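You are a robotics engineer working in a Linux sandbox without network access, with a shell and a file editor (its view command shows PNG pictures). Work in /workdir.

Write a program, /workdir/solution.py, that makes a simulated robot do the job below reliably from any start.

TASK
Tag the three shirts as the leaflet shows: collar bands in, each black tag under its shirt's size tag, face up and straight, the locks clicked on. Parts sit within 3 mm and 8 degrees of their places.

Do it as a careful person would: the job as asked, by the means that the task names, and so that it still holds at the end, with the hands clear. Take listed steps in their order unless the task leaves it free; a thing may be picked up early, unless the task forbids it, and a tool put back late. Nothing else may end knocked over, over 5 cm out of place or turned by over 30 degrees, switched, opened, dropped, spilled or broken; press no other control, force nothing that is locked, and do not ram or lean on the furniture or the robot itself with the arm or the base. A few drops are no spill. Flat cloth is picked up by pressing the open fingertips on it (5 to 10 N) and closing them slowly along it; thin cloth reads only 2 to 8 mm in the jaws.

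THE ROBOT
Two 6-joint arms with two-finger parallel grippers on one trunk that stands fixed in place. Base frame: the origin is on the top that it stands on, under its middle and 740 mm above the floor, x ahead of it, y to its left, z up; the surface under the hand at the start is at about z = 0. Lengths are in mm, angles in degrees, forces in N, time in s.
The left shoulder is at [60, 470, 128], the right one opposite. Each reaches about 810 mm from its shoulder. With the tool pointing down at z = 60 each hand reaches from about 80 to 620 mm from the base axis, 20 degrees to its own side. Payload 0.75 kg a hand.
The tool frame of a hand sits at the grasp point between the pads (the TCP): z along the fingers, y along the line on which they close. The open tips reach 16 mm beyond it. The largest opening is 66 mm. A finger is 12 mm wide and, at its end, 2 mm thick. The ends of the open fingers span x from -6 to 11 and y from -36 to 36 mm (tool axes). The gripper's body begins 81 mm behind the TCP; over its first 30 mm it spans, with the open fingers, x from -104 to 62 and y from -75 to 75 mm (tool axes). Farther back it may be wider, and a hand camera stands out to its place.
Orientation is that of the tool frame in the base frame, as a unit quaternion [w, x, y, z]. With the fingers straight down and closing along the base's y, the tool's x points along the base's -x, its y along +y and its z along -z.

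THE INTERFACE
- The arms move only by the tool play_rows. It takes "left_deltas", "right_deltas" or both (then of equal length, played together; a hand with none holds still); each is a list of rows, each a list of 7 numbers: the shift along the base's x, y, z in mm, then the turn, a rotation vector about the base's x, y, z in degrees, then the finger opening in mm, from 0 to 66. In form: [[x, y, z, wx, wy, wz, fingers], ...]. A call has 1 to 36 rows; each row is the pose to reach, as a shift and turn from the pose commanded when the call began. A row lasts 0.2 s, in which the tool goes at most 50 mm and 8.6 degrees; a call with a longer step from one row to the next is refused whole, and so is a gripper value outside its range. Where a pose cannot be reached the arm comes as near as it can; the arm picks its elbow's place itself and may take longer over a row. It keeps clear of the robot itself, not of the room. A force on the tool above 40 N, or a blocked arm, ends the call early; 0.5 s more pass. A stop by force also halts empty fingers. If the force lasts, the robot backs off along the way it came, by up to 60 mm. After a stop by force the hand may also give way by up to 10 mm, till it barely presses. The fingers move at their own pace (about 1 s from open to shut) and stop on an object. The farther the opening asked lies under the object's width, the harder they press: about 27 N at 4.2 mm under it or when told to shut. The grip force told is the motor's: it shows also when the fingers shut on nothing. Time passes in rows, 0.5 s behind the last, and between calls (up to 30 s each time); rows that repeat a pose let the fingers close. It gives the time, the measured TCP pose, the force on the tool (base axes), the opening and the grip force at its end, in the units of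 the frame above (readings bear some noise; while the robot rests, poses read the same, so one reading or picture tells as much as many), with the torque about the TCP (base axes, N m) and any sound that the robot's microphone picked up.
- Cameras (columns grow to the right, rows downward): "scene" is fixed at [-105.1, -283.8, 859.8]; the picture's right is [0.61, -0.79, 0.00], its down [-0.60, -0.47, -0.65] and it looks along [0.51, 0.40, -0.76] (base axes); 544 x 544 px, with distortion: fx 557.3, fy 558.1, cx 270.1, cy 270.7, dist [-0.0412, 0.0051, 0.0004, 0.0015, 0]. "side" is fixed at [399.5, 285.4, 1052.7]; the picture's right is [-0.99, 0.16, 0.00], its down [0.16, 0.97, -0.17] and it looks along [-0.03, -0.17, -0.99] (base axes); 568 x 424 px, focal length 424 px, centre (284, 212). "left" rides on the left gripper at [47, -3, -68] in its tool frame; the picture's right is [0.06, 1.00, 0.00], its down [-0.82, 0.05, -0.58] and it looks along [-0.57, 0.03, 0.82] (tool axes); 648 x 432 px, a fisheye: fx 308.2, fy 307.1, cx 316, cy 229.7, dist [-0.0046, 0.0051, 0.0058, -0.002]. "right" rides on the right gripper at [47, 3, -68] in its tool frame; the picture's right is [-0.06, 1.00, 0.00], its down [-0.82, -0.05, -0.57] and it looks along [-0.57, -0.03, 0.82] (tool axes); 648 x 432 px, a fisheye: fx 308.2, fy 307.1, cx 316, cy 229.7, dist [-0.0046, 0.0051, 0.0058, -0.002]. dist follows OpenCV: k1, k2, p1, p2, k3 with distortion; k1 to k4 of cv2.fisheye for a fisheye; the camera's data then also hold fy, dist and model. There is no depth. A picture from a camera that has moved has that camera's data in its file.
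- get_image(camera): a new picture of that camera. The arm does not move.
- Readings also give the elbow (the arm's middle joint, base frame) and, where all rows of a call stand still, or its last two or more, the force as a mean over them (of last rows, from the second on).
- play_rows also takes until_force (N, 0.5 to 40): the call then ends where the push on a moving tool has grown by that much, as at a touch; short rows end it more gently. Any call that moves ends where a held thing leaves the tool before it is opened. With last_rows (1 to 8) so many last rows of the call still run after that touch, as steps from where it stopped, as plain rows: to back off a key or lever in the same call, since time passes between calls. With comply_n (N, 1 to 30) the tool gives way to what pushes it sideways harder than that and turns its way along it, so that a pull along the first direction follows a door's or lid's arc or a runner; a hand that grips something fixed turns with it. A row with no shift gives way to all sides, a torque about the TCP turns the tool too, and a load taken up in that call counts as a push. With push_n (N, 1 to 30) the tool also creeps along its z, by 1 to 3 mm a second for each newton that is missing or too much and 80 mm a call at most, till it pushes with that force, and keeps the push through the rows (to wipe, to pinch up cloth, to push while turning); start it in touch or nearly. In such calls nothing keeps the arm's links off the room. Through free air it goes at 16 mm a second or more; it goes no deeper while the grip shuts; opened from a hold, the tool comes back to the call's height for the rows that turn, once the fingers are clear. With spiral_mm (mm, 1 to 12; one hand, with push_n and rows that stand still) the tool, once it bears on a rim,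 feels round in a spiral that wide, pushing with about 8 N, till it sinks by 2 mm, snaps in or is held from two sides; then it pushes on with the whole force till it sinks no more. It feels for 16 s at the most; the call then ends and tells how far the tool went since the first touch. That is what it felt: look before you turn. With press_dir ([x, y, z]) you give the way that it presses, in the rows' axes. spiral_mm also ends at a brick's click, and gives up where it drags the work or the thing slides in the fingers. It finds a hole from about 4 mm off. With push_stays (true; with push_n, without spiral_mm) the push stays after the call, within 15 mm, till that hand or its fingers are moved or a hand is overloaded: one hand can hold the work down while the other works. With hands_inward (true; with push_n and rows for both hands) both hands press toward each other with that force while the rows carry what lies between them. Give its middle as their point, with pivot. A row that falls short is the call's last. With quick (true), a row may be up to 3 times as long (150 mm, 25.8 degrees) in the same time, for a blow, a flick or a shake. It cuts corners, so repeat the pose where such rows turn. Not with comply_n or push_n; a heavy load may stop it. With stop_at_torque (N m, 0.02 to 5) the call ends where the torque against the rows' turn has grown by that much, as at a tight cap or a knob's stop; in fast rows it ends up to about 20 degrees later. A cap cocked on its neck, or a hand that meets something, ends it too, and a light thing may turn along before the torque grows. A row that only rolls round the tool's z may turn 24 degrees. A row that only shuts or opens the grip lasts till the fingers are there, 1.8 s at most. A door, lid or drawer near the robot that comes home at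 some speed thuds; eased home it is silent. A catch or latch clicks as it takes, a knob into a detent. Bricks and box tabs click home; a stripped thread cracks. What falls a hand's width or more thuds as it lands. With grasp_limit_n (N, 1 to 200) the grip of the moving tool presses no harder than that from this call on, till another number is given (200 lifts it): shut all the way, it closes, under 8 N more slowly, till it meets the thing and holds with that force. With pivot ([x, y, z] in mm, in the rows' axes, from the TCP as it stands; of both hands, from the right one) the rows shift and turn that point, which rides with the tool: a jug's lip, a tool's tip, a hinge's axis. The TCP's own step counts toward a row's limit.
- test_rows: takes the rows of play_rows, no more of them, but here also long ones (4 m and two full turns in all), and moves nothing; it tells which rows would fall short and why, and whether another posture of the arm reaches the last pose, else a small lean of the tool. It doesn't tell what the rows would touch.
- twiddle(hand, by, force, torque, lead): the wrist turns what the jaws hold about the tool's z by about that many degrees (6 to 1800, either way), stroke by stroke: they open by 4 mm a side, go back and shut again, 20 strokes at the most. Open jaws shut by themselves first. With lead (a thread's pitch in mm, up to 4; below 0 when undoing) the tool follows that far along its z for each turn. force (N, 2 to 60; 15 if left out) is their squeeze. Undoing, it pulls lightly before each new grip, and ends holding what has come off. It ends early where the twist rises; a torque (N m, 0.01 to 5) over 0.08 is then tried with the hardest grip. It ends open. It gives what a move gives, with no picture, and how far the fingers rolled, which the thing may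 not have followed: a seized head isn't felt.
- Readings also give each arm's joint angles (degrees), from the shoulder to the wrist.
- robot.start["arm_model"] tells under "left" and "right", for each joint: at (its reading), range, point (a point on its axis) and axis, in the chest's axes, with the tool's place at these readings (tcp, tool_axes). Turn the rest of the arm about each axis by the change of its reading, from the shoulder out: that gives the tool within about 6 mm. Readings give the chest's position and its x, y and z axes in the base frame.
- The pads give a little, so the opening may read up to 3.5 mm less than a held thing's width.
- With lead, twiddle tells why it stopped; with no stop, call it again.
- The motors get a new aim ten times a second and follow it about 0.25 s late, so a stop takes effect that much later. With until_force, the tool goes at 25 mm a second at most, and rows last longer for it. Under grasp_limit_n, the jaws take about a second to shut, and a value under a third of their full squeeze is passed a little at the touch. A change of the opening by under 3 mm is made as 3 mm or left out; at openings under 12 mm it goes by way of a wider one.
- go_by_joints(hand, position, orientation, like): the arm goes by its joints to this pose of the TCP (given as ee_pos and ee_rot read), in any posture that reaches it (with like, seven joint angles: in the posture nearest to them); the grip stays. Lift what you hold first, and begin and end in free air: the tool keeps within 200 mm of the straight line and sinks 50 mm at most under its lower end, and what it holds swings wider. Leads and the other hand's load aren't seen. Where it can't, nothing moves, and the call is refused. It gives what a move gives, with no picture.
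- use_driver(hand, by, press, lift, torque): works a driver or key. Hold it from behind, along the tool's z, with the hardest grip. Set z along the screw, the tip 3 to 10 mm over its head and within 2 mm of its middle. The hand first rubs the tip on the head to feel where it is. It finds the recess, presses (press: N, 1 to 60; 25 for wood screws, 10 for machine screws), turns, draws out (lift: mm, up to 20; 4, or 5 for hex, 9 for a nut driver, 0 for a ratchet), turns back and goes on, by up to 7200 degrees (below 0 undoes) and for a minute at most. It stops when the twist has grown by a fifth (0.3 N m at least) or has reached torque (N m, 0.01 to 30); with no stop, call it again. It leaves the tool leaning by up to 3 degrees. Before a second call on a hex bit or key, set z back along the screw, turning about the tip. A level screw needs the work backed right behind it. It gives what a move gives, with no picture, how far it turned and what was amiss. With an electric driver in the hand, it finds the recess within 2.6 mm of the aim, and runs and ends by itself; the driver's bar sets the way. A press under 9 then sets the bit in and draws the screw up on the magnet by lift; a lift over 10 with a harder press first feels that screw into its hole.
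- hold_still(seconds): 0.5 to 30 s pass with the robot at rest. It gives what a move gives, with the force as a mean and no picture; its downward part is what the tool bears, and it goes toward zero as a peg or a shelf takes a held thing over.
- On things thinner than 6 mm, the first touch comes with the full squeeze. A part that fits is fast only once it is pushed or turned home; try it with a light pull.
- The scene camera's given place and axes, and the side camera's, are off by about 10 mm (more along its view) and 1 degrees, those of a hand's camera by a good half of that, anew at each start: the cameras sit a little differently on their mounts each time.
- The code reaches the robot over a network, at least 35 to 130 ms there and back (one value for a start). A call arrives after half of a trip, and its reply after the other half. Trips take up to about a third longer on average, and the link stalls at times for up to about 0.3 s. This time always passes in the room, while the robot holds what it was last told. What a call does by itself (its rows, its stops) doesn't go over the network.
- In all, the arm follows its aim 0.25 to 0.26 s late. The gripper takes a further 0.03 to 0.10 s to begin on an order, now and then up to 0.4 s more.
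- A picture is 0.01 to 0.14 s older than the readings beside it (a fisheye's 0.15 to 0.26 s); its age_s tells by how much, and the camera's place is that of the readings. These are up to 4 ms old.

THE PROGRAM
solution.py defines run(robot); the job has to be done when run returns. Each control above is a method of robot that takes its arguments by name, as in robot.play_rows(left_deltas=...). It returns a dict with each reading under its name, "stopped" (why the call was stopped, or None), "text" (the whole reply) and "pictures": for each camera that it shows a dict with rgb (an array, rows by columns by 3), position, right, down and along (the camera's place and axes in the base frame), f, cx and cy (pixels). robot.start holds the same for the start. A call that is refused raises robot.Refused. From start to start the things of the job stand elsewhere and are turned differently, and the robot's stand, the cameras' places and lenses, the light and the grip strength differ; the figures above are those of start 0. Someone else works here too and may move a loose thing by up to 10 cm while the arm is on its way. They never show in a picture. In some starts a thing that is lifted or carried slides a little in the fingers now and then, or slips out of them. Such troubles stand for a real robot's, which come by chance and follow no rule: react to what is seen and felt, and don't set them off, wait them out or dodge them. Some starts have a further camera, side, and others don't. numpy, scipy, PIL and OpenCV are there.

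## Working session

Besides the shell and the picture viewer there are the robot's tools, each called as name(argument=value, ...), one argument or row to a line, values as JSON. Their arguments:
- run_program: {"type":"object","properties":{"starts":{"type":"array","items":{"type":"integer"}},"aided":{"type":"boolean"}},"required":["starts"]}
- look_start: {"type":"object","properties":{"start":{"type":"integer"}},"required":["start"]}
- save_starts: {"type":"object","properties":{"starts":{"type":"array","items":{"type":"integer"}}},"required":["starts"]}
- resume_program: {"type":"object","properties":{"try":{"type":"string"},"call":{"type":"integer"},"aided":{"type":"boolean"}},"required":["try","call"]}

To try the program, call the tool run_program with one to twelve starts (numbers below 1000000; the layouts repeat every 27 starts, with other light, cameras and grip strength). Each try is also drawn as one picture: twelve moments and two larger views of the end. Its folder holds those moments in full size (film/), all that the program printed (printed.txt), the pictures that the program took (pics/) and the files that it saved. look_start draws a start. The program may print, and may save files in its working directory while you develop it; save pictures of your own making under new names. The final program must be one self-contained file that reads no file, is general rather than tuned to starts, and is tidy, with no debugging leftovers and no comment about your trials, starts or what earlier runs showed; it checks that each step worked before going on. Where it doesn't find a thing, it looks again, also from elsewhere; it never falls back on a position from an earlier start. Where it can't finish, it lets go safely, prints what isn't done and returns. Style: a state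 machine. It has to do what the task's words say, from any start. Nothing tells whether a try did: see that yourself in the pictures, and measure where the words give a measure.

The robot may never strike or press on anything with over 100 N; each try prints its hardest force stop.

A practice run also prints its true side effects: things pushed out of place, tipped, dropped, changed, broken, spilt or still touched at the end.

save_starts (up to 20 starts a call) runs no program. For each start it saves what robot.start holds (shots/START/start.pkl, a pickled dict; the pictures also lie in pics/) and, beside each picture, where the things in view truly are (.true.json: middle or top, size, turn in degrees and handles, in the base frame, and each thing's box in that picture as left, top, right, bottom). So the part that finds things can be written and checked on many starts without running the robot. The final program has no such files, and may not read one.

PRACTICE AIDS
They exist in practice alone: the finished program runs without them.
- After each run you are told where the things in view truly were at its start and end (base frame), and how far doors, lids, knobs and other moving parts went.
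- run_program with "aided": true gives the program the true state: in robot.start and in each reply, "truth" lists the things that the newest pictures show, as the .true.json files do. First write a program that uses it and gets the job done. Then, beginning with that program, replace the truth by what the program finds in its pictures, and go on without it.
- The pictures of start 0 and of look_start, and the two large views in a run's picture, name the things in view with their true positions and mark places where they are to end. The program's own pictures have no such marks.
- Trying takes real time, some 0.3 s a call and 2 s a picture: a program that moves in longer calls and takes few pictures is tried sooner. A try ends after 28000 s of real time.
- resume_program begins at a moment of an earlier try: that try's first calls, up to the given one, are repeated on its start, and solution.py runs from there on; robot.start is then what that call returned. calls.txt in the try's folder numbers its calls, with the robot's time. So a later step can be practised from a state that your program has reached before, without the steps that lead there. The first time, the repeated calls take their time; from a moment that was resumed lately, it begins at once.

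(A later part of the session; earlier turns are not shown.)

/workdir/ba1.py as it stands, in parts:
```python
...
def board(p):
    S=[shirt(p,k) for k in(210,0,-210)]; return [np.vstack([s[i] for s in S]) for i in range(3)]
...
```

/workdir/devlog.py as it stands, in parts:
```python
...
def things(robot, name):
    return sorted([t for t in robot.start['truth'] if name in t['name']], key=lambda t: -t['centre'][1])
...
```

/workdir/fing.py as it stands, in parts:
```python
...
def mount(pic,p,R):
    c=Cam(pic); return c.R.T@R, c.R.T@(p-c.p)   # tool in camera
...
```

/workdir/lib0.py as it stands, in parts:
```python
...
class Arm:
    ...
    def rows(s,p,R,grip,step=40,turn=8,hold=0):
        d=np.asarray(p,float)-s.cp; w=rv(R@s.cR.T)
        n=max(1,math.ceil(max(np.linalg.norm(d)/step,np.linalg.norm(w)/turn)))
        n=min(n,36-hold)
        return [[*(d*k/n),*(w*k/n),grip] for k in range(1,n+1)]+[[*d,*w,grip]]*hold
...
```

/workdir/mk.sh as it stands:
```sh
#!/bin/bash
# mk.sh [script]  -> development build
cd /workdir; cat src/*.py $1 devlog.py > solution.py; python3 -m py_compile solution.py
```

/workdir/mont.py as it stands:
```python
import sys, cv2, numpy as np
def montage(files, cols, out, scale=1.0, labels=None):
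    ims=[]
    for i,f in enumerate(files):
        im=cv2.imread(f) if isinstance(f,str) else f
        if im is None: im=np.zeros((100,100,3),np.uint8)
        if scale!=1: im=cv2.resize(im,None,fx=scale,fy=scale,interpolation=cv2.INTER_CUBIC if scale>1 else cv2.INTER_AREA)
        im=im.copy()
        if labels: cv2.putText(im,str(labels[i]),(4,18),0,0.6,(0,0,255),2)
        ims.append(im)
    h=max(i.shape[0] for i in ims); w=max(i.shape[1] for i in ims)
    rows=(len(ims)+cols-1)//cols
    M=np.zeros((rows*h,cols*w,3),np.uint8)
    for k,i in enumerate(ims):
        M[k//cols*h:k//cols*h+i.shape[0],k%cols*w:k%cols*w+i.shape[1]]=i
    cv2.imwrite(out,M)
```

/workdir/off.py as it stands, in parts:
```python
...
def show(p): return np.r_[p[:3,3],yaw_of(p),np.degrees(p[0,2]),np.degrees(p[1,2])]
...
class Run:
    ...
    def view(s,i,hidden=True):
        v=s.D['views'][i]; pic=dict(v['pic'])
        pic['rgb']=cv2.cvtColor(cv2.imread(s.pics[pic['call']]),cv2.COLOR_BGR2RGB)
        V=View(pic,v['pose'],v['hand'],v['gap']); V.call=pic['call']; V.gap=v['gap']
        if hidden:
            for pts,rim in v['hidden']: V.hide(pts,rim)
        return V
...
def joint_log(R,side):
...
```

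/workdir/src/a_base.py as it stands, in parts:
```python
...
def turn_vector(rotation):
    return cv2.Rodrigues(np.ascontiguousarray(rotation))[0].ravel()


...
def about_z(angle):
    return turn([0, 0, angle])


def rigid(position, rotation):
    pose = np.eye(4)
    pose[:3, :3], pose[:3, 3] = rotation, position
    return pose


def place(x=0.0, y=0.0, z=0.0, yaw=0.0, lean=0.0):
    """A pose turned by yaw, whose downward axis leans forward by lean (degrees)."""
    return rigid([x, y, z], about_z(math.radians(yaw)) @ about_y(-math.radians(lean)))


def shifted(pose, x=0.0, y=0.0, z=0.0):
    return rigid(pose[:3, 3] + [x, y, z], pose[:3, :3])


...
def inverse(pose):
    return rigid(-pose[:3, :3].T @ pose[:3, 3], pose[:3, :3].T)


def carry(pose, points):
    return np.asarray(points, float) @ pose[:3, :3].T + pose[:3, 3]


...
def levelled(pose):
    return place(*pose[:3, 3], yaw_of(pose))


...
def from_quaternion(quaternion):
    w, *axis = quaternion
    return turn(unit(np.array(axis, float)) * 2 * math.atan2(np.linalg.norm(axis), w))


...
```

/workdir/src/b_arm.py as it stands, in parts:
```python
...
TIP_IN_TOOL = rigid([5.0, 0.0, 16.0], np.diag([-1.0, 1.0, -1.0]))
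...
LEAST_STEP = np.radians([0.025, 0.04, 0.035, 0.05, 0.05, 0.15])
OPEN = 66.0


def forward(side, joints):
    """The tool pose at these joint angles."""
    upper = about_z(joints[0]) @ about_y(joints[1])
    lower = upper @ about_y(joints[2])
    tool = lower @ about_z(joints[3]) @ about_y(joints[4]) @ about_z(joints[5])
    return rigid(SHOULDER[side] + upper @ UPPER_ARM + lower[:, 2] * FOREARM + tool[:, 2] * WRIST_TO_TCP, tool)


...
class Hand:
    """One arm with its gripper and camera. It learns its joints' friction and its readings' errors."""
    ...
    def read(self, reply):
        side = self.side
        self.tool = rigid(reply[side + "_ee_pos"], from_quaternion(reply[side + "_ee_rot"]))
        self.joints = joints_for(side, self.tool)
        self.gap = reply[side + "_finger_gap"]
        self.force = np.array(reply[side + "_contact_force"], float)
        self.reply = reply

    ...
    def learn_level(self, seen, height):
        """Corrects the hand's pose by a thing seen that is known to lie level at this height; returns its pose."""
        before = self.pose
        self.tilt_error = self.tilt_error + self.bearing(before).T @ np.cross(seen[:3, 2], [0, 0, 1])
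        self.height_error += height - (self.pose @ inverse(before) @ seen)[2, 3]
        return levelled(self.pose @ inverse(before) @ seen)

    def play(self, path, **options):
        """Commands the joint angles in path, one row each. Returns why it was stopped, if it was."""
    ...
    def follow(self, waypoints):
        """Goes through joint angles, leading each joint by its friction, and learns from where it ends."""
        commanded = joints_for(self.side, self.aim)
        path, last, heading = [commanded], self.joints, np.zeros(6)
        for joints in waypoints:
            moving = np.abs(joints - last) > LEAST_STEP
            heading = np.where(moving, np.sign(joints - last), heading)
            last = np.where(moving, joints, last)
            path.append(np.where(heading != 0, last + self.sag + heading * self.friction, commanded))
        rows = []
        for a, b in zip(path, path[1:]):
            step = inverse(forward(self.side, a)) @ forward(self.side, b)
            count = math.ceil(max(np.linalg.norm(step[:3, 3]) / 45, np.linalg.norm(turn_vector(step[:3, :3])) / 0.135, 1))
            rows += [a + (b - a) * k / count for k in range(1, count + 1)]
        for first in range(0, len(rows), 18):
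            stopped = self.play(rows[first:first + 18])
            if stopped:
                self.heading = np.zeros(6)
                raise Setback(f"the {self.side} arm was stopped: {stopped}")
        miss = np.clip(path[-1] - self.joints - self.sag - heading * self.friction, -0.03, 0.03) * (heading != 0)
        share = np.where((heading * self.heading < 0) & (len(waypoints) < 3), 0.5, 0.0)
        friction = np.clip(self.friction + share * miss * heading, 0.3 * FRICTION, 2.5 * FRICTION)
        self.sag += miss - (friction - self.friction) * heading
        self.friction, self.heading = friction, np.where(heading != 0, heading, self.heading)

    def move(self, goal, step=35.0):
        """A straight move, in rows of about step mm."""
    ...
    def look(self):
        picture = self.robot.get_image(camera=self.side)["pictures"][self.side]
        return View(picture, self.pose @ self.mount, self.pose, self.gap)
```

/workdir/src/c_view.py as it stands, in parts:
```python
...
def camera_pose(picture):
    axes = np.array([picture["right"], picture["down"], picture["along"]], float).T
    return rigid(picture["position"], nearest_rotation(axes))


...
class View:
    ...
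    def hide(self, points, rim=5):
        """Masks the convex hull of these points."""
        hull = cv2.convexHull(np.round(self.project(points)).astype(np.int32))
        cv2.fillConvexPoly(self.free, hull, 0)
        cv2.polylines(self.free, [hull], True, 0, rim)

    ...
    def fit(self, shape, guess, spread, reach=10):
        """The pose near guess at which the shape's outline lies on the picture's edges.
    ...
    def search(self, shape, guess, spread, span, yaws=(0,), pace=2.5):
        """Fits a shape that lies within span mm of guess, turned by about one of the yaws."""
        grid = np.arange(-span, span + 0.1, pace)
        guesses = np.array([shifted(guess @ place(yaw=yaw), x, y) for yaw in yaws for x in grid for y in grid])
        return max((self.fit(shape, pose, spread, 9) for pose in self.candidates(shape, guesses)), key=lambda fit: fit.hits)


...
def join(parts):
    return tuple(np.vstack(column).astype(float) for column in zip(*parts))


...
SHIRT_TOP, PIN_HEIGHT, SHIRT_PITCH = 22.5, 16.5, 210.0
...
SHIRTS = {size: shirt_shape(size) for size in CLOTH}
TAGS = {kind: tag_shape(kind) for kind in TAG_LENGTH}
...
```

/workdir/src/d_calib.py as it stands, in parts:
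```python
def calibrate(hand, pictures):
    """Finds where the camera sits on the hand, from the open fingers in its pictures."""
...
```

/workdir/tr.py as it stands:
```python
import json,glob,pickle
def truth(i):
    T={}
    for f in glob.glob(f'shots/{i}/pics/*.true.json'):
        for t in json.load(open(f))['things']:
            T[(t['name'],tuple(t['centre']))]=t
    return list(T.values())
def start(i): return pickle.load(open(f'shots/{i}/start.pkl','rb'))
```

```bash
cd /workdir && cat > t.py <<'E'
from off import *
R=Run('008*')
J=joint_log(R,'left')
last={}
for e in J:
    if 'cam' in e: last[e['call']]=(pe,e)
    else: pe=e
V0=R.view(1); mount=inverse(V0.hand)@V0.pose
pic0=R.D['start']['pictures']['left']; S=R.D['start']
nominal=inverse(rigid(S['left_ee_pos'],from_quaternion(S['left_ee_rot']))@TIP_IN_TOOL)@camera_pose(pic0)
g=[f for f in R.fits if f['shape']=='SHIRTS[6]'][-1]['pose']
for i in range(1,17):
    v=R.view(i); pe,e=last[v.call]
    hand=e['cam']@inverse(nominal)
    raw=hand@mount@inverse(v.pose)
    if i<=5:
        t=[f for f in R.fits if f['view']==min(i,3)][0]['pose']
        f=v.search(TAGS['black'],t,(3,3,3,8,8,8),3)
    elif i==6: continue
    else:
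        t=[f for f in R.fits if f['view']==i]
        if t: v.hide(carry(t[0]['pose'],[(8,27.5,0),(8,-27.5,0),(-82,27.5,0),(-82,-27.5,0)]))
        f=v.search(SHIRTS[6],g,(3,3,3,8,8,8),5)
    print(i,v.call,show(raw@f.pose),f.hits,'c-q',pe['cmd'][-1]-pe['q'],'hand',hand[:3,3],'moved',hand[:3,3]-(pe['tool']@TIP_IN_TOOL)[:3,3])
E
python3 t.py; sed -n 1,12p runs/008_start0/calls.txt
```

```text
1 10 [541.43 341.38  15.91  -2.15  -0.77   0.02] 74 c-q [-0.15 -1.12 -0.27  0.71 -0.05 -0.69] hand [503.68 343.12  72.36] moved [-0.08 -0.3  -0.25]
2 14 [540.79 341.24  17.31  -2.26  -0.9    0.15] 81 c-q [ 0.03 -1.04 -0.39  0.59 -0.12 -0.77] hand [500.38 343.34  40.94] moved [-0.31 -0.05 -0.05]
3 19 [539.57 341.23  14.22  -2.34  -0.58  -0.15] 81 c-q [-0.1   1.48 -0.86  0.73  0.7  -0.95] hand [500.29 343.16  23.04] moved [-0.23 -0.04 -0.35]
4 21 [540.64 340.54  15.6   -2.27  -0.87   0.03] 79 c-q [-0.37  1.19 -0.46  1.06 -0.12 -0.92] hand [499.72 342.95   8.44] moved [-0.07 -0.29 -0.07]
5 23 [540.25 341.64  16.36  -2.41  -0.81  -0.24] 66 c-q [-0.21  1.15 -0.72  0.44  0.28 -0.46] hand [499.47 343.37   7.05] moved [-0.19 -0.16 -0.15]
7 29 [336.08 247.84  26.42  -3.68  -0.51   0.32] 46 c-q [ 0.06  0.16 -0.83 -0.05 -0.61 -0.09] hand [257.75 256.44  53.66] moved [-0.43 -0.19  0.33]
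8 34 [335.77 248.3   23.03  -3.75  -0.52   0.45] 57 c-q [ 0.21  1.87 -0.46 -0.49 -0.56  0.27] hand [269.43 252.47  39.45] moved [-0.23 -0.12 -0.28]
9 39 [336.31 248.53  23.57  -3.67  -0.51   0.41] 81 c-q [-0.1   1.68 -0.28 -0.03 -0.1  -0.31] hand [293.5  249.29  34.61] moved [ 0.15 -0.42  0.08]
10 44 [336.75 248.12  23.6   -3.94  -0.67   0.44] 82 c-q [-0.04  1.53 -0.88 -0.24 -0.65  0.21] hand [294.62 250.97  33.36] moved [-0.11 -0.89  0.24]
11 47 [336.37 248.88  23.13  -3.9   -0.62   0.43] 80 c-q [ 0.1   1.94 -0.37 -0.55 -0.26  0.55] hand [294.77 251.39  29.79] moved [-0.02 -0.13 -0.33]
12 52 [336.02 249.19  22.81  -3.74  -0.53   0.35] 79 c-q [ 0.1   2.02 -0.42 -0.22 -0.23  0.05] hand [294.84 252.03  27.42] moved [-0.15 -0.36 -0.2 ]
13 55 [335.88 249.4   23.59  -3.74  -0.51   0.32] 79 c-q [ 0.12 -0.06 -0.46 -0.18 -0.13  0.11] hand [294.73 251.56  23.85] moved [-0.33  0.1  -0.07]
14 60 [336.54 248.82  23.06  -3.83  -0.46   0.51] 80 c-q [ 0.16  3.2  -0.11 -0.14 -0.28 -0.19] hand [296.04 250.6   23.06] moved [ 0.08 -0.17 -0.16]
15 62 [336.51 248.91  23.41  -3.74  -0.61   0.4 ] 85 c-q [ 0.06  3.27 -0.1  -0.09 -0.33 -0.45] hand [296.25 251.02  23.38] moved [-0.   -0.16 -0.24]
16 64 [337.15 248.88  25.27  -3.67  -0.76   0.27] 106 c-q [ 0.05 -0.27 -0.79 -0.11 -0.28 -0.14] hand [294.36 252.88  66.75] moved [-0.   -0.41  0.2 ]
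1 2.2 s play_rows
2 2.2 s get_image
3 3.6 s play_rows
4 3.7 s get_image
5 5.5 s play_rows
6 5.5 s get_image
7 7.8 s play_rows
8 8.6 s play_rows
9 9.3 s play_rows
10 9.4 s get_image
11 10.4 s play_rows
12 11.2 s play_rows
```

```bash
cd /workdir && python3 - <<'E'
s=open('src/b_arm.py').read()
s=s.replace("""        for first in range(0, len(rows), 18):
            stopped = self.play(rows[first:first + 18])""","""        rows += rows[-1:] * REST_ROWS
        for first in range(0, len(rows), 18):
            stopped = self.play(rows[first:first + 18])""")
s=s.replace("OPEN = 66.0\n","OPEN, REST_ROWS = 66.0, 3\n")
open('src/b_arm.py','w').write(s)
E
cat > e5.py <<'E'


def run(robot):
    rng=np.random.default_rng(1)
    B=things(robot,'shirt board')[0]; board=place(*B['centre'][:2],SHIRT_TOP,B['yaw']+90)
    for side,sg,sizes in (('left',1,(6,4)),('right',-1,(8,4))):
        L=Hand(robot,side)
        pics=[]
        for p in (place(330,sg*330,220,0,10),place(300,sg*300,150,-20,30),place(300,sg*250,150,20,20)):
            L.move(p); pics.append(robot.get_image(camera=side)['pictures'][side])
        f=calibrate(L,pics); L.mount=inverse(f.pose)@L.mount; print('cal',show(f.pose),f.hits)
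        for size in sizes:
            g=board@place(38,{6:212,4:0,8:-212}[size],0)
            L.move(g@place(-40,0,70,0,15)); v=L.look(); s=v.search(SHIRTS[size],g,(3,3,3,8,8,8),15,(-4,0,4)); g=L.learn_level(s.pose,SHIRT_TOP)
            for k in range(6):
                goal=g@place(-40+rng.normal()*[10,2][k%2],rng.normal()*[10,2][k%2],32+rng.uniform(-6,6),0,15)
                errs=[]
                for _ in range(4):
                    L.move(goal,12); e=(inverse(levelled(goal))@L.pose)[:3,3]; errs.append(e)
                    if math.hypot(e[0],e[1],e[2]/2)<0.3: break
                v=L.look(); s=v.fit(SHIRTS[size],g,(1,1,1,3,3,3))
                print(side[0],size,' '.join('%.1f/%.1f'%(math.hypot(*e[:2]),e[2]) for e in errs),(inverse(g)@s.pose)[:3,3])
                if k==0:
                    robot.hold_still(seconds=1); v=L.look(); s=v.fit(SHIRTS[size],g,(1,1,1,3,3,3)); print('   later',(inverse(g)@s.pose)[:3,3])
            L.move(shifted(L.pose,z=60))
        L.move(place(300,sg*330,200,0,10))
E
./mk.sh e5.py
```

```text
(no output)
```

run_program(
  starts=[2],
  aided=true,
)

```text
start 2: the program ran to its end; ended at 174 s after 150 calls; force stops 0; side effects: none; picture: runs/009_start2/film.png
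truly, at the start (base frame, mm): shirt board middle [260.0, 54.0, 20.0], turned -95.0 degrees; collar band middle [199.0, 450.0, 10.0], turned -114.0 degrees; black hang tag middle [477.0, 342.0, 14.0], turned -89.0 degrees; size six tag middle [483.0, 96.0, 14.0], turned -89.0 degrees; collar band middle [318.0, 504.0, 10.0], turned -78.0 degrees; black hang tag middle [480.0, 178.0, 14.0], turned -89.0 degrees; size four tag middle [487.0, -68.0, 14.0], turned -89.0 degrees; collar band middle [408.0, 442.0, 10.0], turned -85.0 degrees; black hang tag middle [482.0, 14.0, 14.0], turned -89.0 degrees; size eight tag middle [478.0, 260.0, 14.0], turned -89.0 degrees; tag lock middle [506.0, -147.0, 12.0], turned 91.0 degrees; tag lock middle [470.0, -190.0, 12.0], turned 91.0 degrees; tag lock middle [507.0, -231.0, 12.0], turned 91.0 degrees; tag rack middle [484.0, 62.0, 7.0], turned -89.0 degrees; thumb nut middle [310.0, -425.0, 7.0], turned 90.0 degrees; eyelet middle [370.0, -425.0, 8.0], turned 90.0 degrees
truly, at the end (base frame, mm): shirt board middle [260.0, 54.0, 20.0], turned -95.0 degrees; collar band middle [199.0, 450.0, 10.0], turned -114.0 degrees; black hang tag middle [477.0, 342.0, 14.0], turned -89.0 degrees; size six tag middle [483.0, 96.0, 14.0], turned -89.0 degrees; collar band middle [318.0, 504.0, 10.0], turned -78.0 degrees; black hang tag middle [480.0, 178.0, 14.0], turned -89.0 degrees; size four tag middle [487.0, -68.0, 14.0], turned -89.0 degrees; collar band middle [408.0, 442.0, 10.0], turned -85.0 degrees; black hang tag middle [482.0, 14.0, 14.0], turned -89.0 degrees; size eight tag middle [478.0, 260.0, 14.0], turned -89.0 degrees; tag lock middle [506.0, -147.0, 12.0], turned 91.0 degrees; tag lock middle [470.0, -190.0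, 12.0], turned 91.0 degrees; tag lock middle [507.0, -231.0, 12.0], turned 91.0 degrees; thumb nut middle [310.0, -425.0, 7.0], turned 90.0 degrees; thumb nut middle [250.0, -425.0, 7.0], turned 90.0 degrees; eyelet middle [370.0, -425.0, 8.0], turned 90.0 degrees
cal [ 4.98 -3.1  -4.58 -0.11 -0.18 -0.03] 95
l 6 2.2/-1.7 1.7/-0.4 2.0/3.4 1.3/1.3 [0.57 0.7  0.01]
   later [0.58 0.7  0.01]
l 6 1.8/-0.3 1.4/0.5 1.3/-0.1 1.2/-1.8 [ 0.31  0.87 -0.05]
l 6 0.5/-0.5 1.5/0.9 1.6/-0.7 0.6/-0.8 [ 0.4   0.71 -0.13]
l 6 2.7/-1.7 1.5/0.7 0.6/0.5 1.7/-0.6 [ 0.3   0.61 -0.01]
l 6 0.2/1.4 0.2/0.5 1.5/-0.2 1.4/1.4 [ 0.33  0.6  -0.05]
l 6 0.4/0.1 1.9/0.3 1.7/0.8 1.2/-0.3 [0.3  0.61 0.01]
l 4 1.5/2.1 1.0/-1.0 0.8/-1.8 1.2/-1.5 [0.25 0.9  0.18]
   later [0.24 0.89 0.17]
l 4 1.8/-3.2 1.0/-1.5 2.1/1.2 1.7/-1.5 [0.32 0.74 0.14]
l 4 1.4/0.1 0.5/1.6 1.0/0.2 1.5/0.9 [-0.1   0.93 -0.57]
l 4 2.2/-1.1 2.1/-1.8 1.0/0.6 0.8/0.8 [0.32 0.4  0.23]
l 4 2.2/2.1 1.6/1.7 0.8/-0.6 1.3/1.0 [0.56 0.74 0.29]
l 4 0.9/-0.1 0.3/-0.1 [0.26 0.46 0.  ]
cal [-1.82  2.52  0.53  0.14 -0.07 -0.24] 96
r 8 1.2/-0.4 1.1/0.2 2.0/3.2 0.8/0.2 [-0.65  0.79  0.21]
   later [-0.65  0.78  0.22]
r 8 0.4/-0.6 1.2/1.5 1.2/1.6 1.5/-0.5 [-0.88  0.78  0.23]
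r 8 0.6/-0.1 1.0/-0.2 1.5/1.5 0.5/-0.3 [-0.94  0.33  0.36]
r 8 1.7/0.9 0.5/-0.8 0.5/-0.5 0.5/-0.5 [-0.71  0.57  0.48]
r 8 1.1/-0.9 0.3/0.1 0.9/0.4 1.2/-1.3 [-1.25  0.51  0.39]
r 8 1.1/0.9 0.2/0.3 [-0.77  0.58  0.55]
r 4 1.1/1.0 0.7/0.2 1.1/-0.5 2.1/0.8 [-0.91  0.14  0.26]
   later [-0.91  0.15  0.26]
r 4 1.1/-7.5 1.8/-0.4 1.5/0.5 0.7/0.5 [-0.32  0.39  0.01]
r 4 1.1/-1.9 0.8/-0.7 0.3/2.2 0.4/-2.0 [-0.31  0.34  0.15]
r 4 0.8/-1.5 1.6/1.5 1.0/1.7 0.6/1.3 [-0.47  0.25  0.04]
r 4 0.7/-0.7 1.0/0.4 1.0/0.4 0.4/0.1 [-0.73  0.3  -0.03]
r 4 1.0/-1.0 1.0/-0.2 0.5/1.1 1.3/1.6 [-0.61  0.19  0.14]
```

```bash
cd /workdir && cat > t.py <<'E'
from off import *
R=Run('009*')
J=[e for e in joint_log(R,'left') if 'cam' not in e]; pq=None
for e in J[3:34]:
    if pq is not None: print(e['call'],len(e['cmd'])-3,'dcmd',e['cmd'][-1]-pc,'dq',e['q']-pq,'c-q',e['cmd'][-1]-e['q'],np.array(e['r']['left_joint angles'])[[0,1,3,4,5,6]]-e['q']*[1,1,1,1,1,1])
    pq=e['q']; pc=e['cmd'][-1]
E
python3 t.py
```

```text
9 4 dcmd [ 1.39  6.06  5.99  0.93 -9.66 -1.05] dq [ 1.51  3.95  6.5   0.54 -9.97 -0.63] c-q [ 0.14  1.87 -0.35 -0.06 -0.28 -0.08] [ 96.76   0.07  -0.01 -27.3    0.   105.71]
10 1 dcmd [-0.52  0.11 -1.41 -0.61  0.91  0.  ] dq [-0.19  0.31 -0.74 -0.62  0.91  0.1 ] c-q [-0.19  1.68 -1.01 -0.06 -0.28 -0.18] [ 97.05   0.06  -0.07 -25.88  -0.01 105.2 ]
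11 1 dcmd [ 0.4  -2.2   0.9   0.66 -0.78  0.  ] dq [ 0.58 -0.71  0.03 -0.15 -0.68  1.02] c-q [-0.36  0.2  -0.14  0.75 -0.38 -1.19] [ 95.88  -0.03  -0.   -25.53   0.08 103.29]
12 1 dcmd [-0.63  2.    0.2   0.66  0.27  0.08] dq [-0.61  0.36  0.15  0.98 -0.07 -0.26] c-q [-0.38  1.83 -0.09  0.42 -0.04 -0.86] [ 97.18   0.01  -0.05 -27.72   0.14 103.94]
16 1 dcmd [-1.89 -1.86 -1.21 -0.88  1.32 -2.76] dq [-1.88 -0.09 -0.48 -0.79  1.41 -2.81] c-q [-0.39  0.07 -0.82  0.33 -0.14 -0.8 ] [100.96   0.11   0.03 -26.13   0.03 109.65]
17 1 dcmd [ 0.   -0.13  0.87  0.86 -0.43  0.  ] dq [-0.16 -0.07 -0.    0.74 -0.17 -0.18] c-q [-0.23  0.01  0.05  0.45 -0.4  -0.63] [101.22  -0.02   0.03 -27.47  -0.   109.73]
18 1 dcmd [ 0.11 -0.06  0.14 -0.    0.33  0.55] dq [-0.06 -0.3   0.46  0.55 -0.   -0.19] c-q [-0.07  0.25 -0.27 -0.1  -0.06  0.12] [101.28  -0.03  -0.03 -28.42   0.   109.93]
19 1 dcmd [ 0.21  2.   -1.19 -0.17  0.08  0.43] dq [ 0.    0.47 -0.12  0.02  0.02  0.42] c-q [ 0.13  1.79 -1.35 -0.3   0.    0.13] [101.27  -0.    -0.01 -28.54  -0.01 109.1 ]
21 1 dcmd [ 0.39 -2.85  1.62 -0.71  0.34  0.32] dq [ 0.61 -1.24  0.5  -1.23  0.42  1.04] c-q [-0.09  0.17 -0.23  0.22 -0.08 -0.59] [100.16   0.04  -0.01 -26.21   0.06 107.36]
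22 1 dcmd [-0.55 -0.08  0.05  1.26 -0.42 -1.65] dq [-0.42 -0.19  0.05  1.43  0.03 -1.66] c-q [-0.22  0.28 -0.23  0.05 -0.53 -0.58] [100.99   0.03   0.04 -29.04  -0.07 110.62]
23 1 dcmd [ 0.33  1.72  0.   -1.06 -0.11  1.09] dq [-0.05  0.13  0.16 -0.9  -0.51  0.56] c-q [ 0.16  1.87 -0.39 -0.12 -0.13 -0.04] [100.94  -0.    -0.02 -27.04   0.04 109.17]
24 1 dcmd [ 0.25  0.   -1.12 -0.    0.85  0.38] dq [ 0.65  0.22 -0.29 -0.56  0.38  1.28] c-q [-0.24  1.66 -1.21  0.44  0.34 -0.94] [ 99.79  -0.02  -0.02 -26.19   0.06 106.99]
26 1 dcmd [-0.73  1.53 -1.42  0.14  0.   -1.37] dq [-0.84  1.64 -1.43  0.46  0.2  -1.71] c-q [-0.13  1.55 -1.2   0.12  0.14 -0.6 ] [101.43   0.04   0.01 -26.95  -0.04 110.1 ]
27 1 dcmd [ 0.61 -1.92 -0.    0.06 -0.46  1.03] dq [ 0.2  -0.36 -0.04  0.38 -0.35  0.3 ] c-q [ 0.29 -0.01 -1.16 -0.2   0.03  0.13] [101.03   0.1   -0.05 -27.74   0.12 109.6 ]
28 1 dcmd [ 0.3  -0.    1.   -0.55  0.47  0.58] dq [ 0.47 -0.07 -0.   -0.7   0.4   0.85] c-q [ 0.11  0.06 -0.16 -0.06  0.1  -0.14] [100.06  -0.04   0.05 -26.34  -0.09 107.85]
29 1 dcmd [-0.59  1.59  0.06  0.53 -0.42 -1.  ] dq [-0.01 -0.01  0.24 -0.06 -0.15 -0.12] c-q [-0.47  1.66 -0.35  0.53 -0.17 -1.02] [100.17  -0.03   0.01 -26.37  -0.04 108.37]
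31 1 dcmd [-1.72 -1.98  0.89  0.92 -0.41 -2.1 ] dq [-2.   -0.54  0.88  1.37 -0.24 -2.58] c-q [-0.19  0.22 -0.33  0.08 -0.33 -0.53] [104.07   0.01   0.03 -29.04   0.01 113.46]
32 1 dcmd [ 0.86  1.67  0.   -1.04 -0.16  1.36] dq [ 0.4   0.05  0.09 -0.61 -0.22  0.64] c-q [ 0.28  1.84 -0.42 -0.35 -0.27  0.19] [103.27  -0.04   0.04 -27.73  -0.07 112.02]
33 1 dcmd [-0.58  0.18 -1.02  0.59  0.33 -0.88] dq [ 0.1   0.44 -0.31 -0.11 -0.07  0.04] c-q [-0.41  1.59 -1.13  0.36  0.13 -0.73] [103.17   0.02   0.05 -27.62   0.   112.17]
34 1 dcmd [-0.22 -1.88  1.04  0.27  0.13 -0.2 ] dq [-0.41 -0.31  0.04  0.65  0.21 -0.78] c-q [-0.22  0.02 -0.14 -0.02  0.06 -0.14] [103.98   0.04  -0.09 -28.87   0.2  113.56]
36 1 dcmd [ 2.53  2.32 -1.8  -1.49 -0.53  3.44] dq [ 2.37  0.64 -0.79 -1.82 -0.2   3.99] c-q [-0.06  1.7  -1.14  0.31 -0.28 -0.7 ] [ 99.11  -0.     0.   -25.25  -0.01 105.56]
37 1 dcmd [-0.68  0.11 -0.    1.18  0.4  -1.62] dq [-0.26  0.24 -0.18  1.1   0.02 -1.66] c-q [-0.49  1.57 -0.96  0.39  0.11 -0.66] [ 99.77  -0.04   0.09 -27.44  -0.02 108.92]
38 1 dcmd [-0.27 -1.8   1.   -0.21  0.05  0.34] dq [-0.65 -0.23  0.1  -0.01  0.35  0.1 ] c-q [-0.1   0.   -0.06  0.2  -0.18 -0.42] [101.02  -0.01  -0.02 -27.43   0.03 108.72]
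39 1 dcmd [ 0.81  1.68  0.08  0.   -0.68  0.  ] dq [ 0.56  0.11  0.19  0.09 -0.67 -0.06] c-q [ 0.14  1.57 -0.17  0.1  -0.19 -0.36] [ 99.96   0.08  -0.   -27.72   0.01 109.18]
41 2 dcmd [ 0.   -7.64 -8.16 -2.21 13.02  3.62] dq [ 0.15 -6.01 -7.47 -2.02 12.96  3.39] c-q [-0.   -0.06 -0.87 -0.09 -0.13 -0.13] [ 99.61  -0.01  -0.04 -23.6   -0.05 102.09]
42 7 dcmd [-20.15  35.22 -37.09   1.99   8.24 -18.98] dq [-20.17  33.88 -36.13   2.4    7.11 -19.61] c-q [ 0.02  1.28 -1.83 -0.5   1.    0.49] [139.99   0.01  -0.11 -28.41   0.13 141.3 ]
44 3 dcmd [-1.5   1.8   3.7   0.45 -4.37 -2.57] dq [-1.49  1.93  2.4   0.52 -3.49 -2.26] c-q [ 0.01  1.15 -0.52 -0.57  0.12  0.18] [142.97  -0.02  -0.   -29.42  -0.07 145.85]
45 1 dcmd [-0.   -1.76  0.61 -0.47 -0.7  -0.32] dq [-0.03 -0.03  0.62 -0.52 -0.75 -0.19] c-q [ 0.04 -0.58 -0.53 -0.52  0.17  0.05] [143.01   0.02  -0.02 -28.3   -0.03 146.14]
46 1 dcmd [ 0.  -0.1 -0.   0.4  0.   0. ] dq [ 0.02  0.    0.22  0.45 -0.18 -0.34] c-q [ 0.02 -0.68 -0.76 -0.56  0.35  0.39] [142.98   0.01  -0.05 -29.15   0.06 146.78]
47 1 dcmd [-0.   -0.1  -0.7  -0.34  0.23  0.11] dq [-0.03 -0.01 -0.11 -0.39  0.22  0.07] c-q [ 0.05 -0.77 -1.35 -0.52  0.36  0.43] [143.02   0.02  -0.03 -28.36  -0.06 146.71]
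```

```bash
cd /workdir && cat > t.py <<'E'
from off import *
R=Run('009*')
J=[e for e in joint_log(R,'left') if 'cam' not in e]; pq=None
for e in J[3:34]:
    c=forward('left',np.radians(e['cmd'][-1])); t=e['tool']
    B=about_z(np.radians(e['q'][0]))
    if pq is not None:
        print(e['call'],'row',np.array(e['kw']['left_deltas'][-1][:6]),'| d lat %.2f'%(B.T@(c[:3,3]-pc[:3,3]))[1],'moved %.2f'%(B.T@(t[:3,3]-pq[:3,3]))[1],'| c-t',B.T@(c[:3,3]-t[:3,3]),np.degrees(B.T@turn_vector(c[:3,:3]@t[:3,:3].T)),e['r']['time_s'],e['r']['left_joint angles'][2])
    pq=t; pc=c
print(J[5]['r']['text'])
E
python3 t.py
```

```text
9 row [ -2.34   9.46 -55.95   1.51   2.03   0.06] | d lat 4.54 moved 3.95 | c-t [ 0.93  0.4  -7.66] [-0.11  1.24  0.2 ] 11.2 0.0
10 row [ 1.31 -6.88  5.44 -0.55  0.    0.01] | d lat -3.57 moved -1.91 | c-t [ 5.7  -1.26 -3.52] [-0.11  0.36 -0.03] 12.6 0.0
11 row [ 1.86  2.69  7.61 -1.25 -1.68 -0.13] | d lat 3.18 moved 2.18 | c-t [ 2.42 -0.32  0.3 ] [ 0.32 -0.51  0.29] 13.9 0.0
12 row [ -3.64   1.88 -11.05   2.24   1.2   -1.04] | d lat -1.49 moved -0.81 | c-t [-0.95 -0.98 -8.65] [0.18 1.55 0.19] 15.3 0.0
16 row [ -4.49 -11.77  14.33  -2.39  -0.66   1.55] | d lat -10.95 moved -10.64 | c-t [ 5.92 -1.32  3.98] [ 0.1  -1.02  0.18] 18.3 0.0
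17 row [-0.87  3.96 -3.03  0.67 -0.3  -0.57] | d lat 1.84 moved 0.88 | c-t [ 1.33 -0.34  0.14] [ 0.2  -0.43  0.04] 19.7 0.0
18 row [-0.69  2.04 -0.59  0.48  0.2  -0.36] | d lat 0.76 moved 1.04 | c-t [ 1.69 -0.62  0.06] [-0.07 -0.06 -0.14] 21.0 0.0
19 row [ 3.72 -3.47 -4.54  0.71  0.66 -0.09] | d lat 0.68 moved 0.09 | c-t [ 6.53 -0.03 -2.68] [-0.22  0.46  0.18] 22.4 0.0
21 row [-5.42  7.21  5.99 -0.96 -0.17  0.55] | d lat 0.47 moved 0.34 | c-t [1.67 0.03 0.42] [ 0.06 -0.23  0.34] 23.8 0.0
22 row [ 1.29 -1.47  1.03 -0.12 -0.98  0.25] | d lat 0.06 moved 1.40 | c-t [ 3.12 -1.3   0.05] [-0.14 -0.56  0.2 ] 25.2 0.0
23 row [-2.03  0.9  -9.1   0.95  1.68 -0.14] | d lat -1.00 moved -2.74 | c-t [ 0.8   0.44 -7.45] [-0.12  1.35  0.24] 26.5 0.0
24 row [ 4.   -2.07  5.02 -0.06 -0.28  0.04] | d lat 1.72 moved 2.11 | c-t [ 5.14  0.04 -2.33] [0.24 0.62 0.48] 27.9 0.0
26 row [ 2.41 -8.26 -0.9  -0.16  0.02  0.52] | d lat -3.36 moved -2.95 | c-t [ 5.66 -0.29 -2.14] [0.01 0.39 0.41] 29.3 0.0
27 row [ 4.34 -0.39 10.32 -1.57 -1.53 -0.51] | d lat 3.10 moved 1.74 | c-t [6.9  1.05 5.78] [-0.14 -1.11  0.28] 30.6 0.0
28 row [-4.89  6.56 -5.56  1.    1.21  0.14] | d lat 0.46 moved 0.98 | c-t [0.53 0.47 0.42] [-0.06 -0.03  0.3 ] 32.0 0.0
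29 row [-1.58 -1.22 -7.97  0.96  0.53 -0.01] | d lat -2.00 moved -0.31 | c-t [ 1.49 -1.22 -6.45] [0.24 0.98 0.18] 33.4 0.0
31 row [-5.85 -3.57  6.38 -1.24 -1.41 -0.3 ] | d lat -6.81 moved -7.00 | c-t [ 3.15 -0.98  0.73] [-0.08 -0.53  0.21] 34.8 0.0
32 row [ 0.09  2.77 -8.91  0.98  1.58  0.12] | d lat 1.78 moved 0.39 | c-t [ 1.36  0.39 -7.27] [-0.29  1.19  0.24] 36.1 0.0
33 row [ 2.55 -5.41  4.13 -0.29 -0.71 -0.01] | d lat -1.37 moved 0.19 | c-t [ 5.5  -1.17 -2.44] [0.18 0.45 0.12] 37.5 0.0
34 row [-3.3   3.64  4.57 -0.46 -0.62 -0.16] | d lat -0.36 moved -0.38 | c-t [ 0.78 -1.11  0.53] [-0.03 -0.09 -0.06] 38.8 0.0
36 row [12.67 -1.14 -3.51  0.03  0.89 -0.06] | d lat 8.91 moved 7.50 | c-t [ 6.59  0.28 -2.88] [0.09 0.18 0.39] 40.3 0.0
37 row [-0.83  0.21 -0.23  0.65 -0.41  0.28] | d lat -0.50 moved 1.32 | c-t [ 4.51 -1.52 -3.32] [ 0.22  0.61 -0.05] 41.6 0.0
38 row [-4.36  2.35  4.29 -0.6  -0.36 -0.46] | d lat -1.87 moved -3.17 | c-t [ 1.12 -0.17  0.47] [ 0.06 -0.31  0.16] 43.0 0.0
39 row [ 2.59  2.74 -8.65  0.78  0.77  0.67] | d lat 3.74 moved 2.69 | c-t [-0.    0.87 -7.07] [-0.01  1.15  0.4 ] 44.3 0.0
41 row [ 4.56 -4.73 74.17 -1.82 -1.69  0.08] | d lat 0.43 moved 1.63 | c-t [ 4.92 -0.33  5.2 ] [-0.12 -1.07  0.13] 46.0 0.0
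42 row [ -21.34 -212.14  -35.64    1.83    1.65   -0.72] | d lat -92.65 moved -90.25 | c-t [ 5.07 -1.01 -1.24] [-0.35  0.53 -0.07] 48.5 0.0
44 row [-13.11   0.22 -32.29   0.59   0.42  -0.14] | d lat -12.36 moved -11.67 | c-t [ 1.15 -1.57 -6.93] [-0.49  0.78  0.1 ] 50.4 0.0
45 row [-1.39 -1.1  10.79 -1.97 -0.1   0.34] | d lat -1.67 moved -2.12 | c-t [ 2.67 -1.12  6.96] [-0.45 -0.94  0.24] 51.8 0.0
46 row [ 1.19  0.19  1.07  0.02 -0.38 -0.16] | d lat 1.19 moved 1.42 | c-t [ 3.34 -1.35  8.83] [-0.44 -1.01 -0.05] 53.1 0.0
47 row [ 0.07 -3.12  4.22 -0.62  0.09  0.08] | d lat -0.92 moved -1.30 | c-t [ 6.54 -0.98 12.75] [-0.39 -1.68 -0.08] 54.6 0.0
time_s: 12.6
left_ee_pos: [275.7, 273.7, 66.4]
left_ee_rot: [0.12, 0.037, 0.992, -0.01]
left_contact_force: [-5.9, 9.2, -2.1]
left_mean force: [-5.95, 8.76, -2.16]
left_torque: [-0.25, -0.24, -0.12]
left_finger_gap: 65.9
left_grip_force: 0.0
left_joint angles: [48.5, -9.4, 0.0, 134.7, -12.9, 45.0, 52.5]
left_elbow: [66.3, 462.8, 434.1]
right_ee_pos: [325.6, -138.2, 215.4]
right_ee_rot: [-0.004, 0.0, 1.0, -0.005]
right_contact_force: [-3.6, -3.8, -4.1]
right_mean force: [-4.11, -4.45, -4.0]
right_torque: [0.22, -0.24, 0.0]
right_finger_gap: 65.9
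right_grip_force: 0.0
right_joint angles: [51.3, 13.4, 0.0, 74.8, 0.0, 92.5, 51.3]
right_elbow: [139.9, -369.9, 406.0]
left joints allow a turn about the tool's z of: [220.0, -120.0]
chest position: [0.1, -0.1, 128.0]
chest axes: [[1.0, 0.0, 0.0], [0.0, 1.0, 0.0], [0.0, 0.0, 1.0]]
```

```bash
cd /workdir && cat > e6.py <<'E'


def run(robot):
    L=Hand(robot,'left')
    L.move(place(290,270,100,0,15))
    def go(d,n=1,hold=3,**kw):
        rows=[[*(np.array(d,float)*k/n).tolist(),66] for k in range(1,n+1)]
        r=robot.play_rows(left_deltas=rows+rows[-1:]*hold,**kw); return r
    Z=[0]*6
    for _ in range(6): go(Z)
    for _ in range(6): go([0.01,0,0,0,0,0])
    for _ in range(6): go([5,5,0,0,0,0]); go([-5,-5,0,0,0,0])
    for _ in range(16): go([0.3,0.3,0,0,0,0])
    for _ in range(16): go([-0.3,-0.3,0,0,0,0])
    for _ in range(5): go([0,0,8,0,0,0]); go([0,0,-8,0,0,0])
    for _ in range(5): go([0,0,0,2,0,0]); go([0,0,0,-2,0,0])
    for _ in range(5): go([5,5,0,0,0,0],10); go([-5,-5,0,0,0,0],10)
E
./mk.sh e6.py
```

```text
(no output)
```

run_program(
  starts=[2],
)

```text
start 2: the program ran to its end; ended at 136 s after 87 calls; force stops 0; side effects: none; picture: runs/010_start2/film.png
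truly, at the start (base frame, mm): shirt board middle [260.0, 54.0, 20.0], turned -95.0 degrees; collar band middle [199.0, 450.0, 10.0], turned -114.0 degrees; black hang tag middle [477.0, 342.0, 14.0], turned -89.0 degrees; size six tag middle [483.0, 96.0, 14.0], turned -89.0 degrees; collar band middle [318.0, 504.0, 10.0], turned -78.0 degrees; black hang tag middle [480.0, 178.0, 14.0], turned -89.0 degrees; size four tag middle [487.0, -68.0, 14.0], turned -89.0 degrees; collar band middle [408.0, 442.0, 10.0], turned -85.0 degrees; black hang tag middle [482.0, 14.0, 14.0], turned -89.0 degrees; size eight tag middle [478.0, 260.0, 14.0], turned -89.0 degrees; tag lock middle [506.0, -147.0, 12.0], turned 91.0 degrees; tag lock middle [470.0, -190.0, 12.0], turned 91.0 degrees; tag lock middle [507.0, -231.0, 12.0], turned 91.0 degrees; tag rack middle [484.0, 62.0, 7.0], turned -89.0 degrees; thumb nut middle [310.0, -425.0, 7.0], turned 90.0 degrees; eyelet middle [370.0, -425.0, 8.0], turned 90.0 degrees
truly, at the end (base frame, mm): shirt board middle [260.0, 54.0, 20.0], turned -95.0 degrees; collar band middle [199.0, 450.0, 10.0], turned -114.0 degrees; black hang tag middle [477.0, 342.0, 14.0], turned -89.0 degrees; size six tag middle [483.0, 96.0, 14.0], turned -89.0 degrees; collar band middle [318.0, 504.0, 10.0], turned -78.0 degrees; black hang tag middle [480.0, 178.0, 14.0], turned -89.0 degrees; size four tag middle [487.0, -68.0, 14.0], turned -89.0 degrees; collar band middle [408.0, 442.0, 10.0], turned -85.0 degrees; black hang tag middle [482.0, 14.0, 14.0], turned -89.0 degrees; size eight tag middle [478.0, 260.0, 14.0], turned -89.0 degrees; tag lock middle [506.0, -147.0, 12.0], turned 91.0 degrees; tag lock middle [470.0, -190.0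, 12.0], turned 91.0 degrees; tag lock middle [507.0, -231.0, 12.0], turned 91.0 degrees; tag rack middle [484.0, 62.0, 7.0], turned -89.0 degrees; thumb nut middle [310.0, -425.0, 7.0], turned 90.0 degrees; eyelet middle [370.0, -425.0, 8.0], turned 90.0 degrees
```

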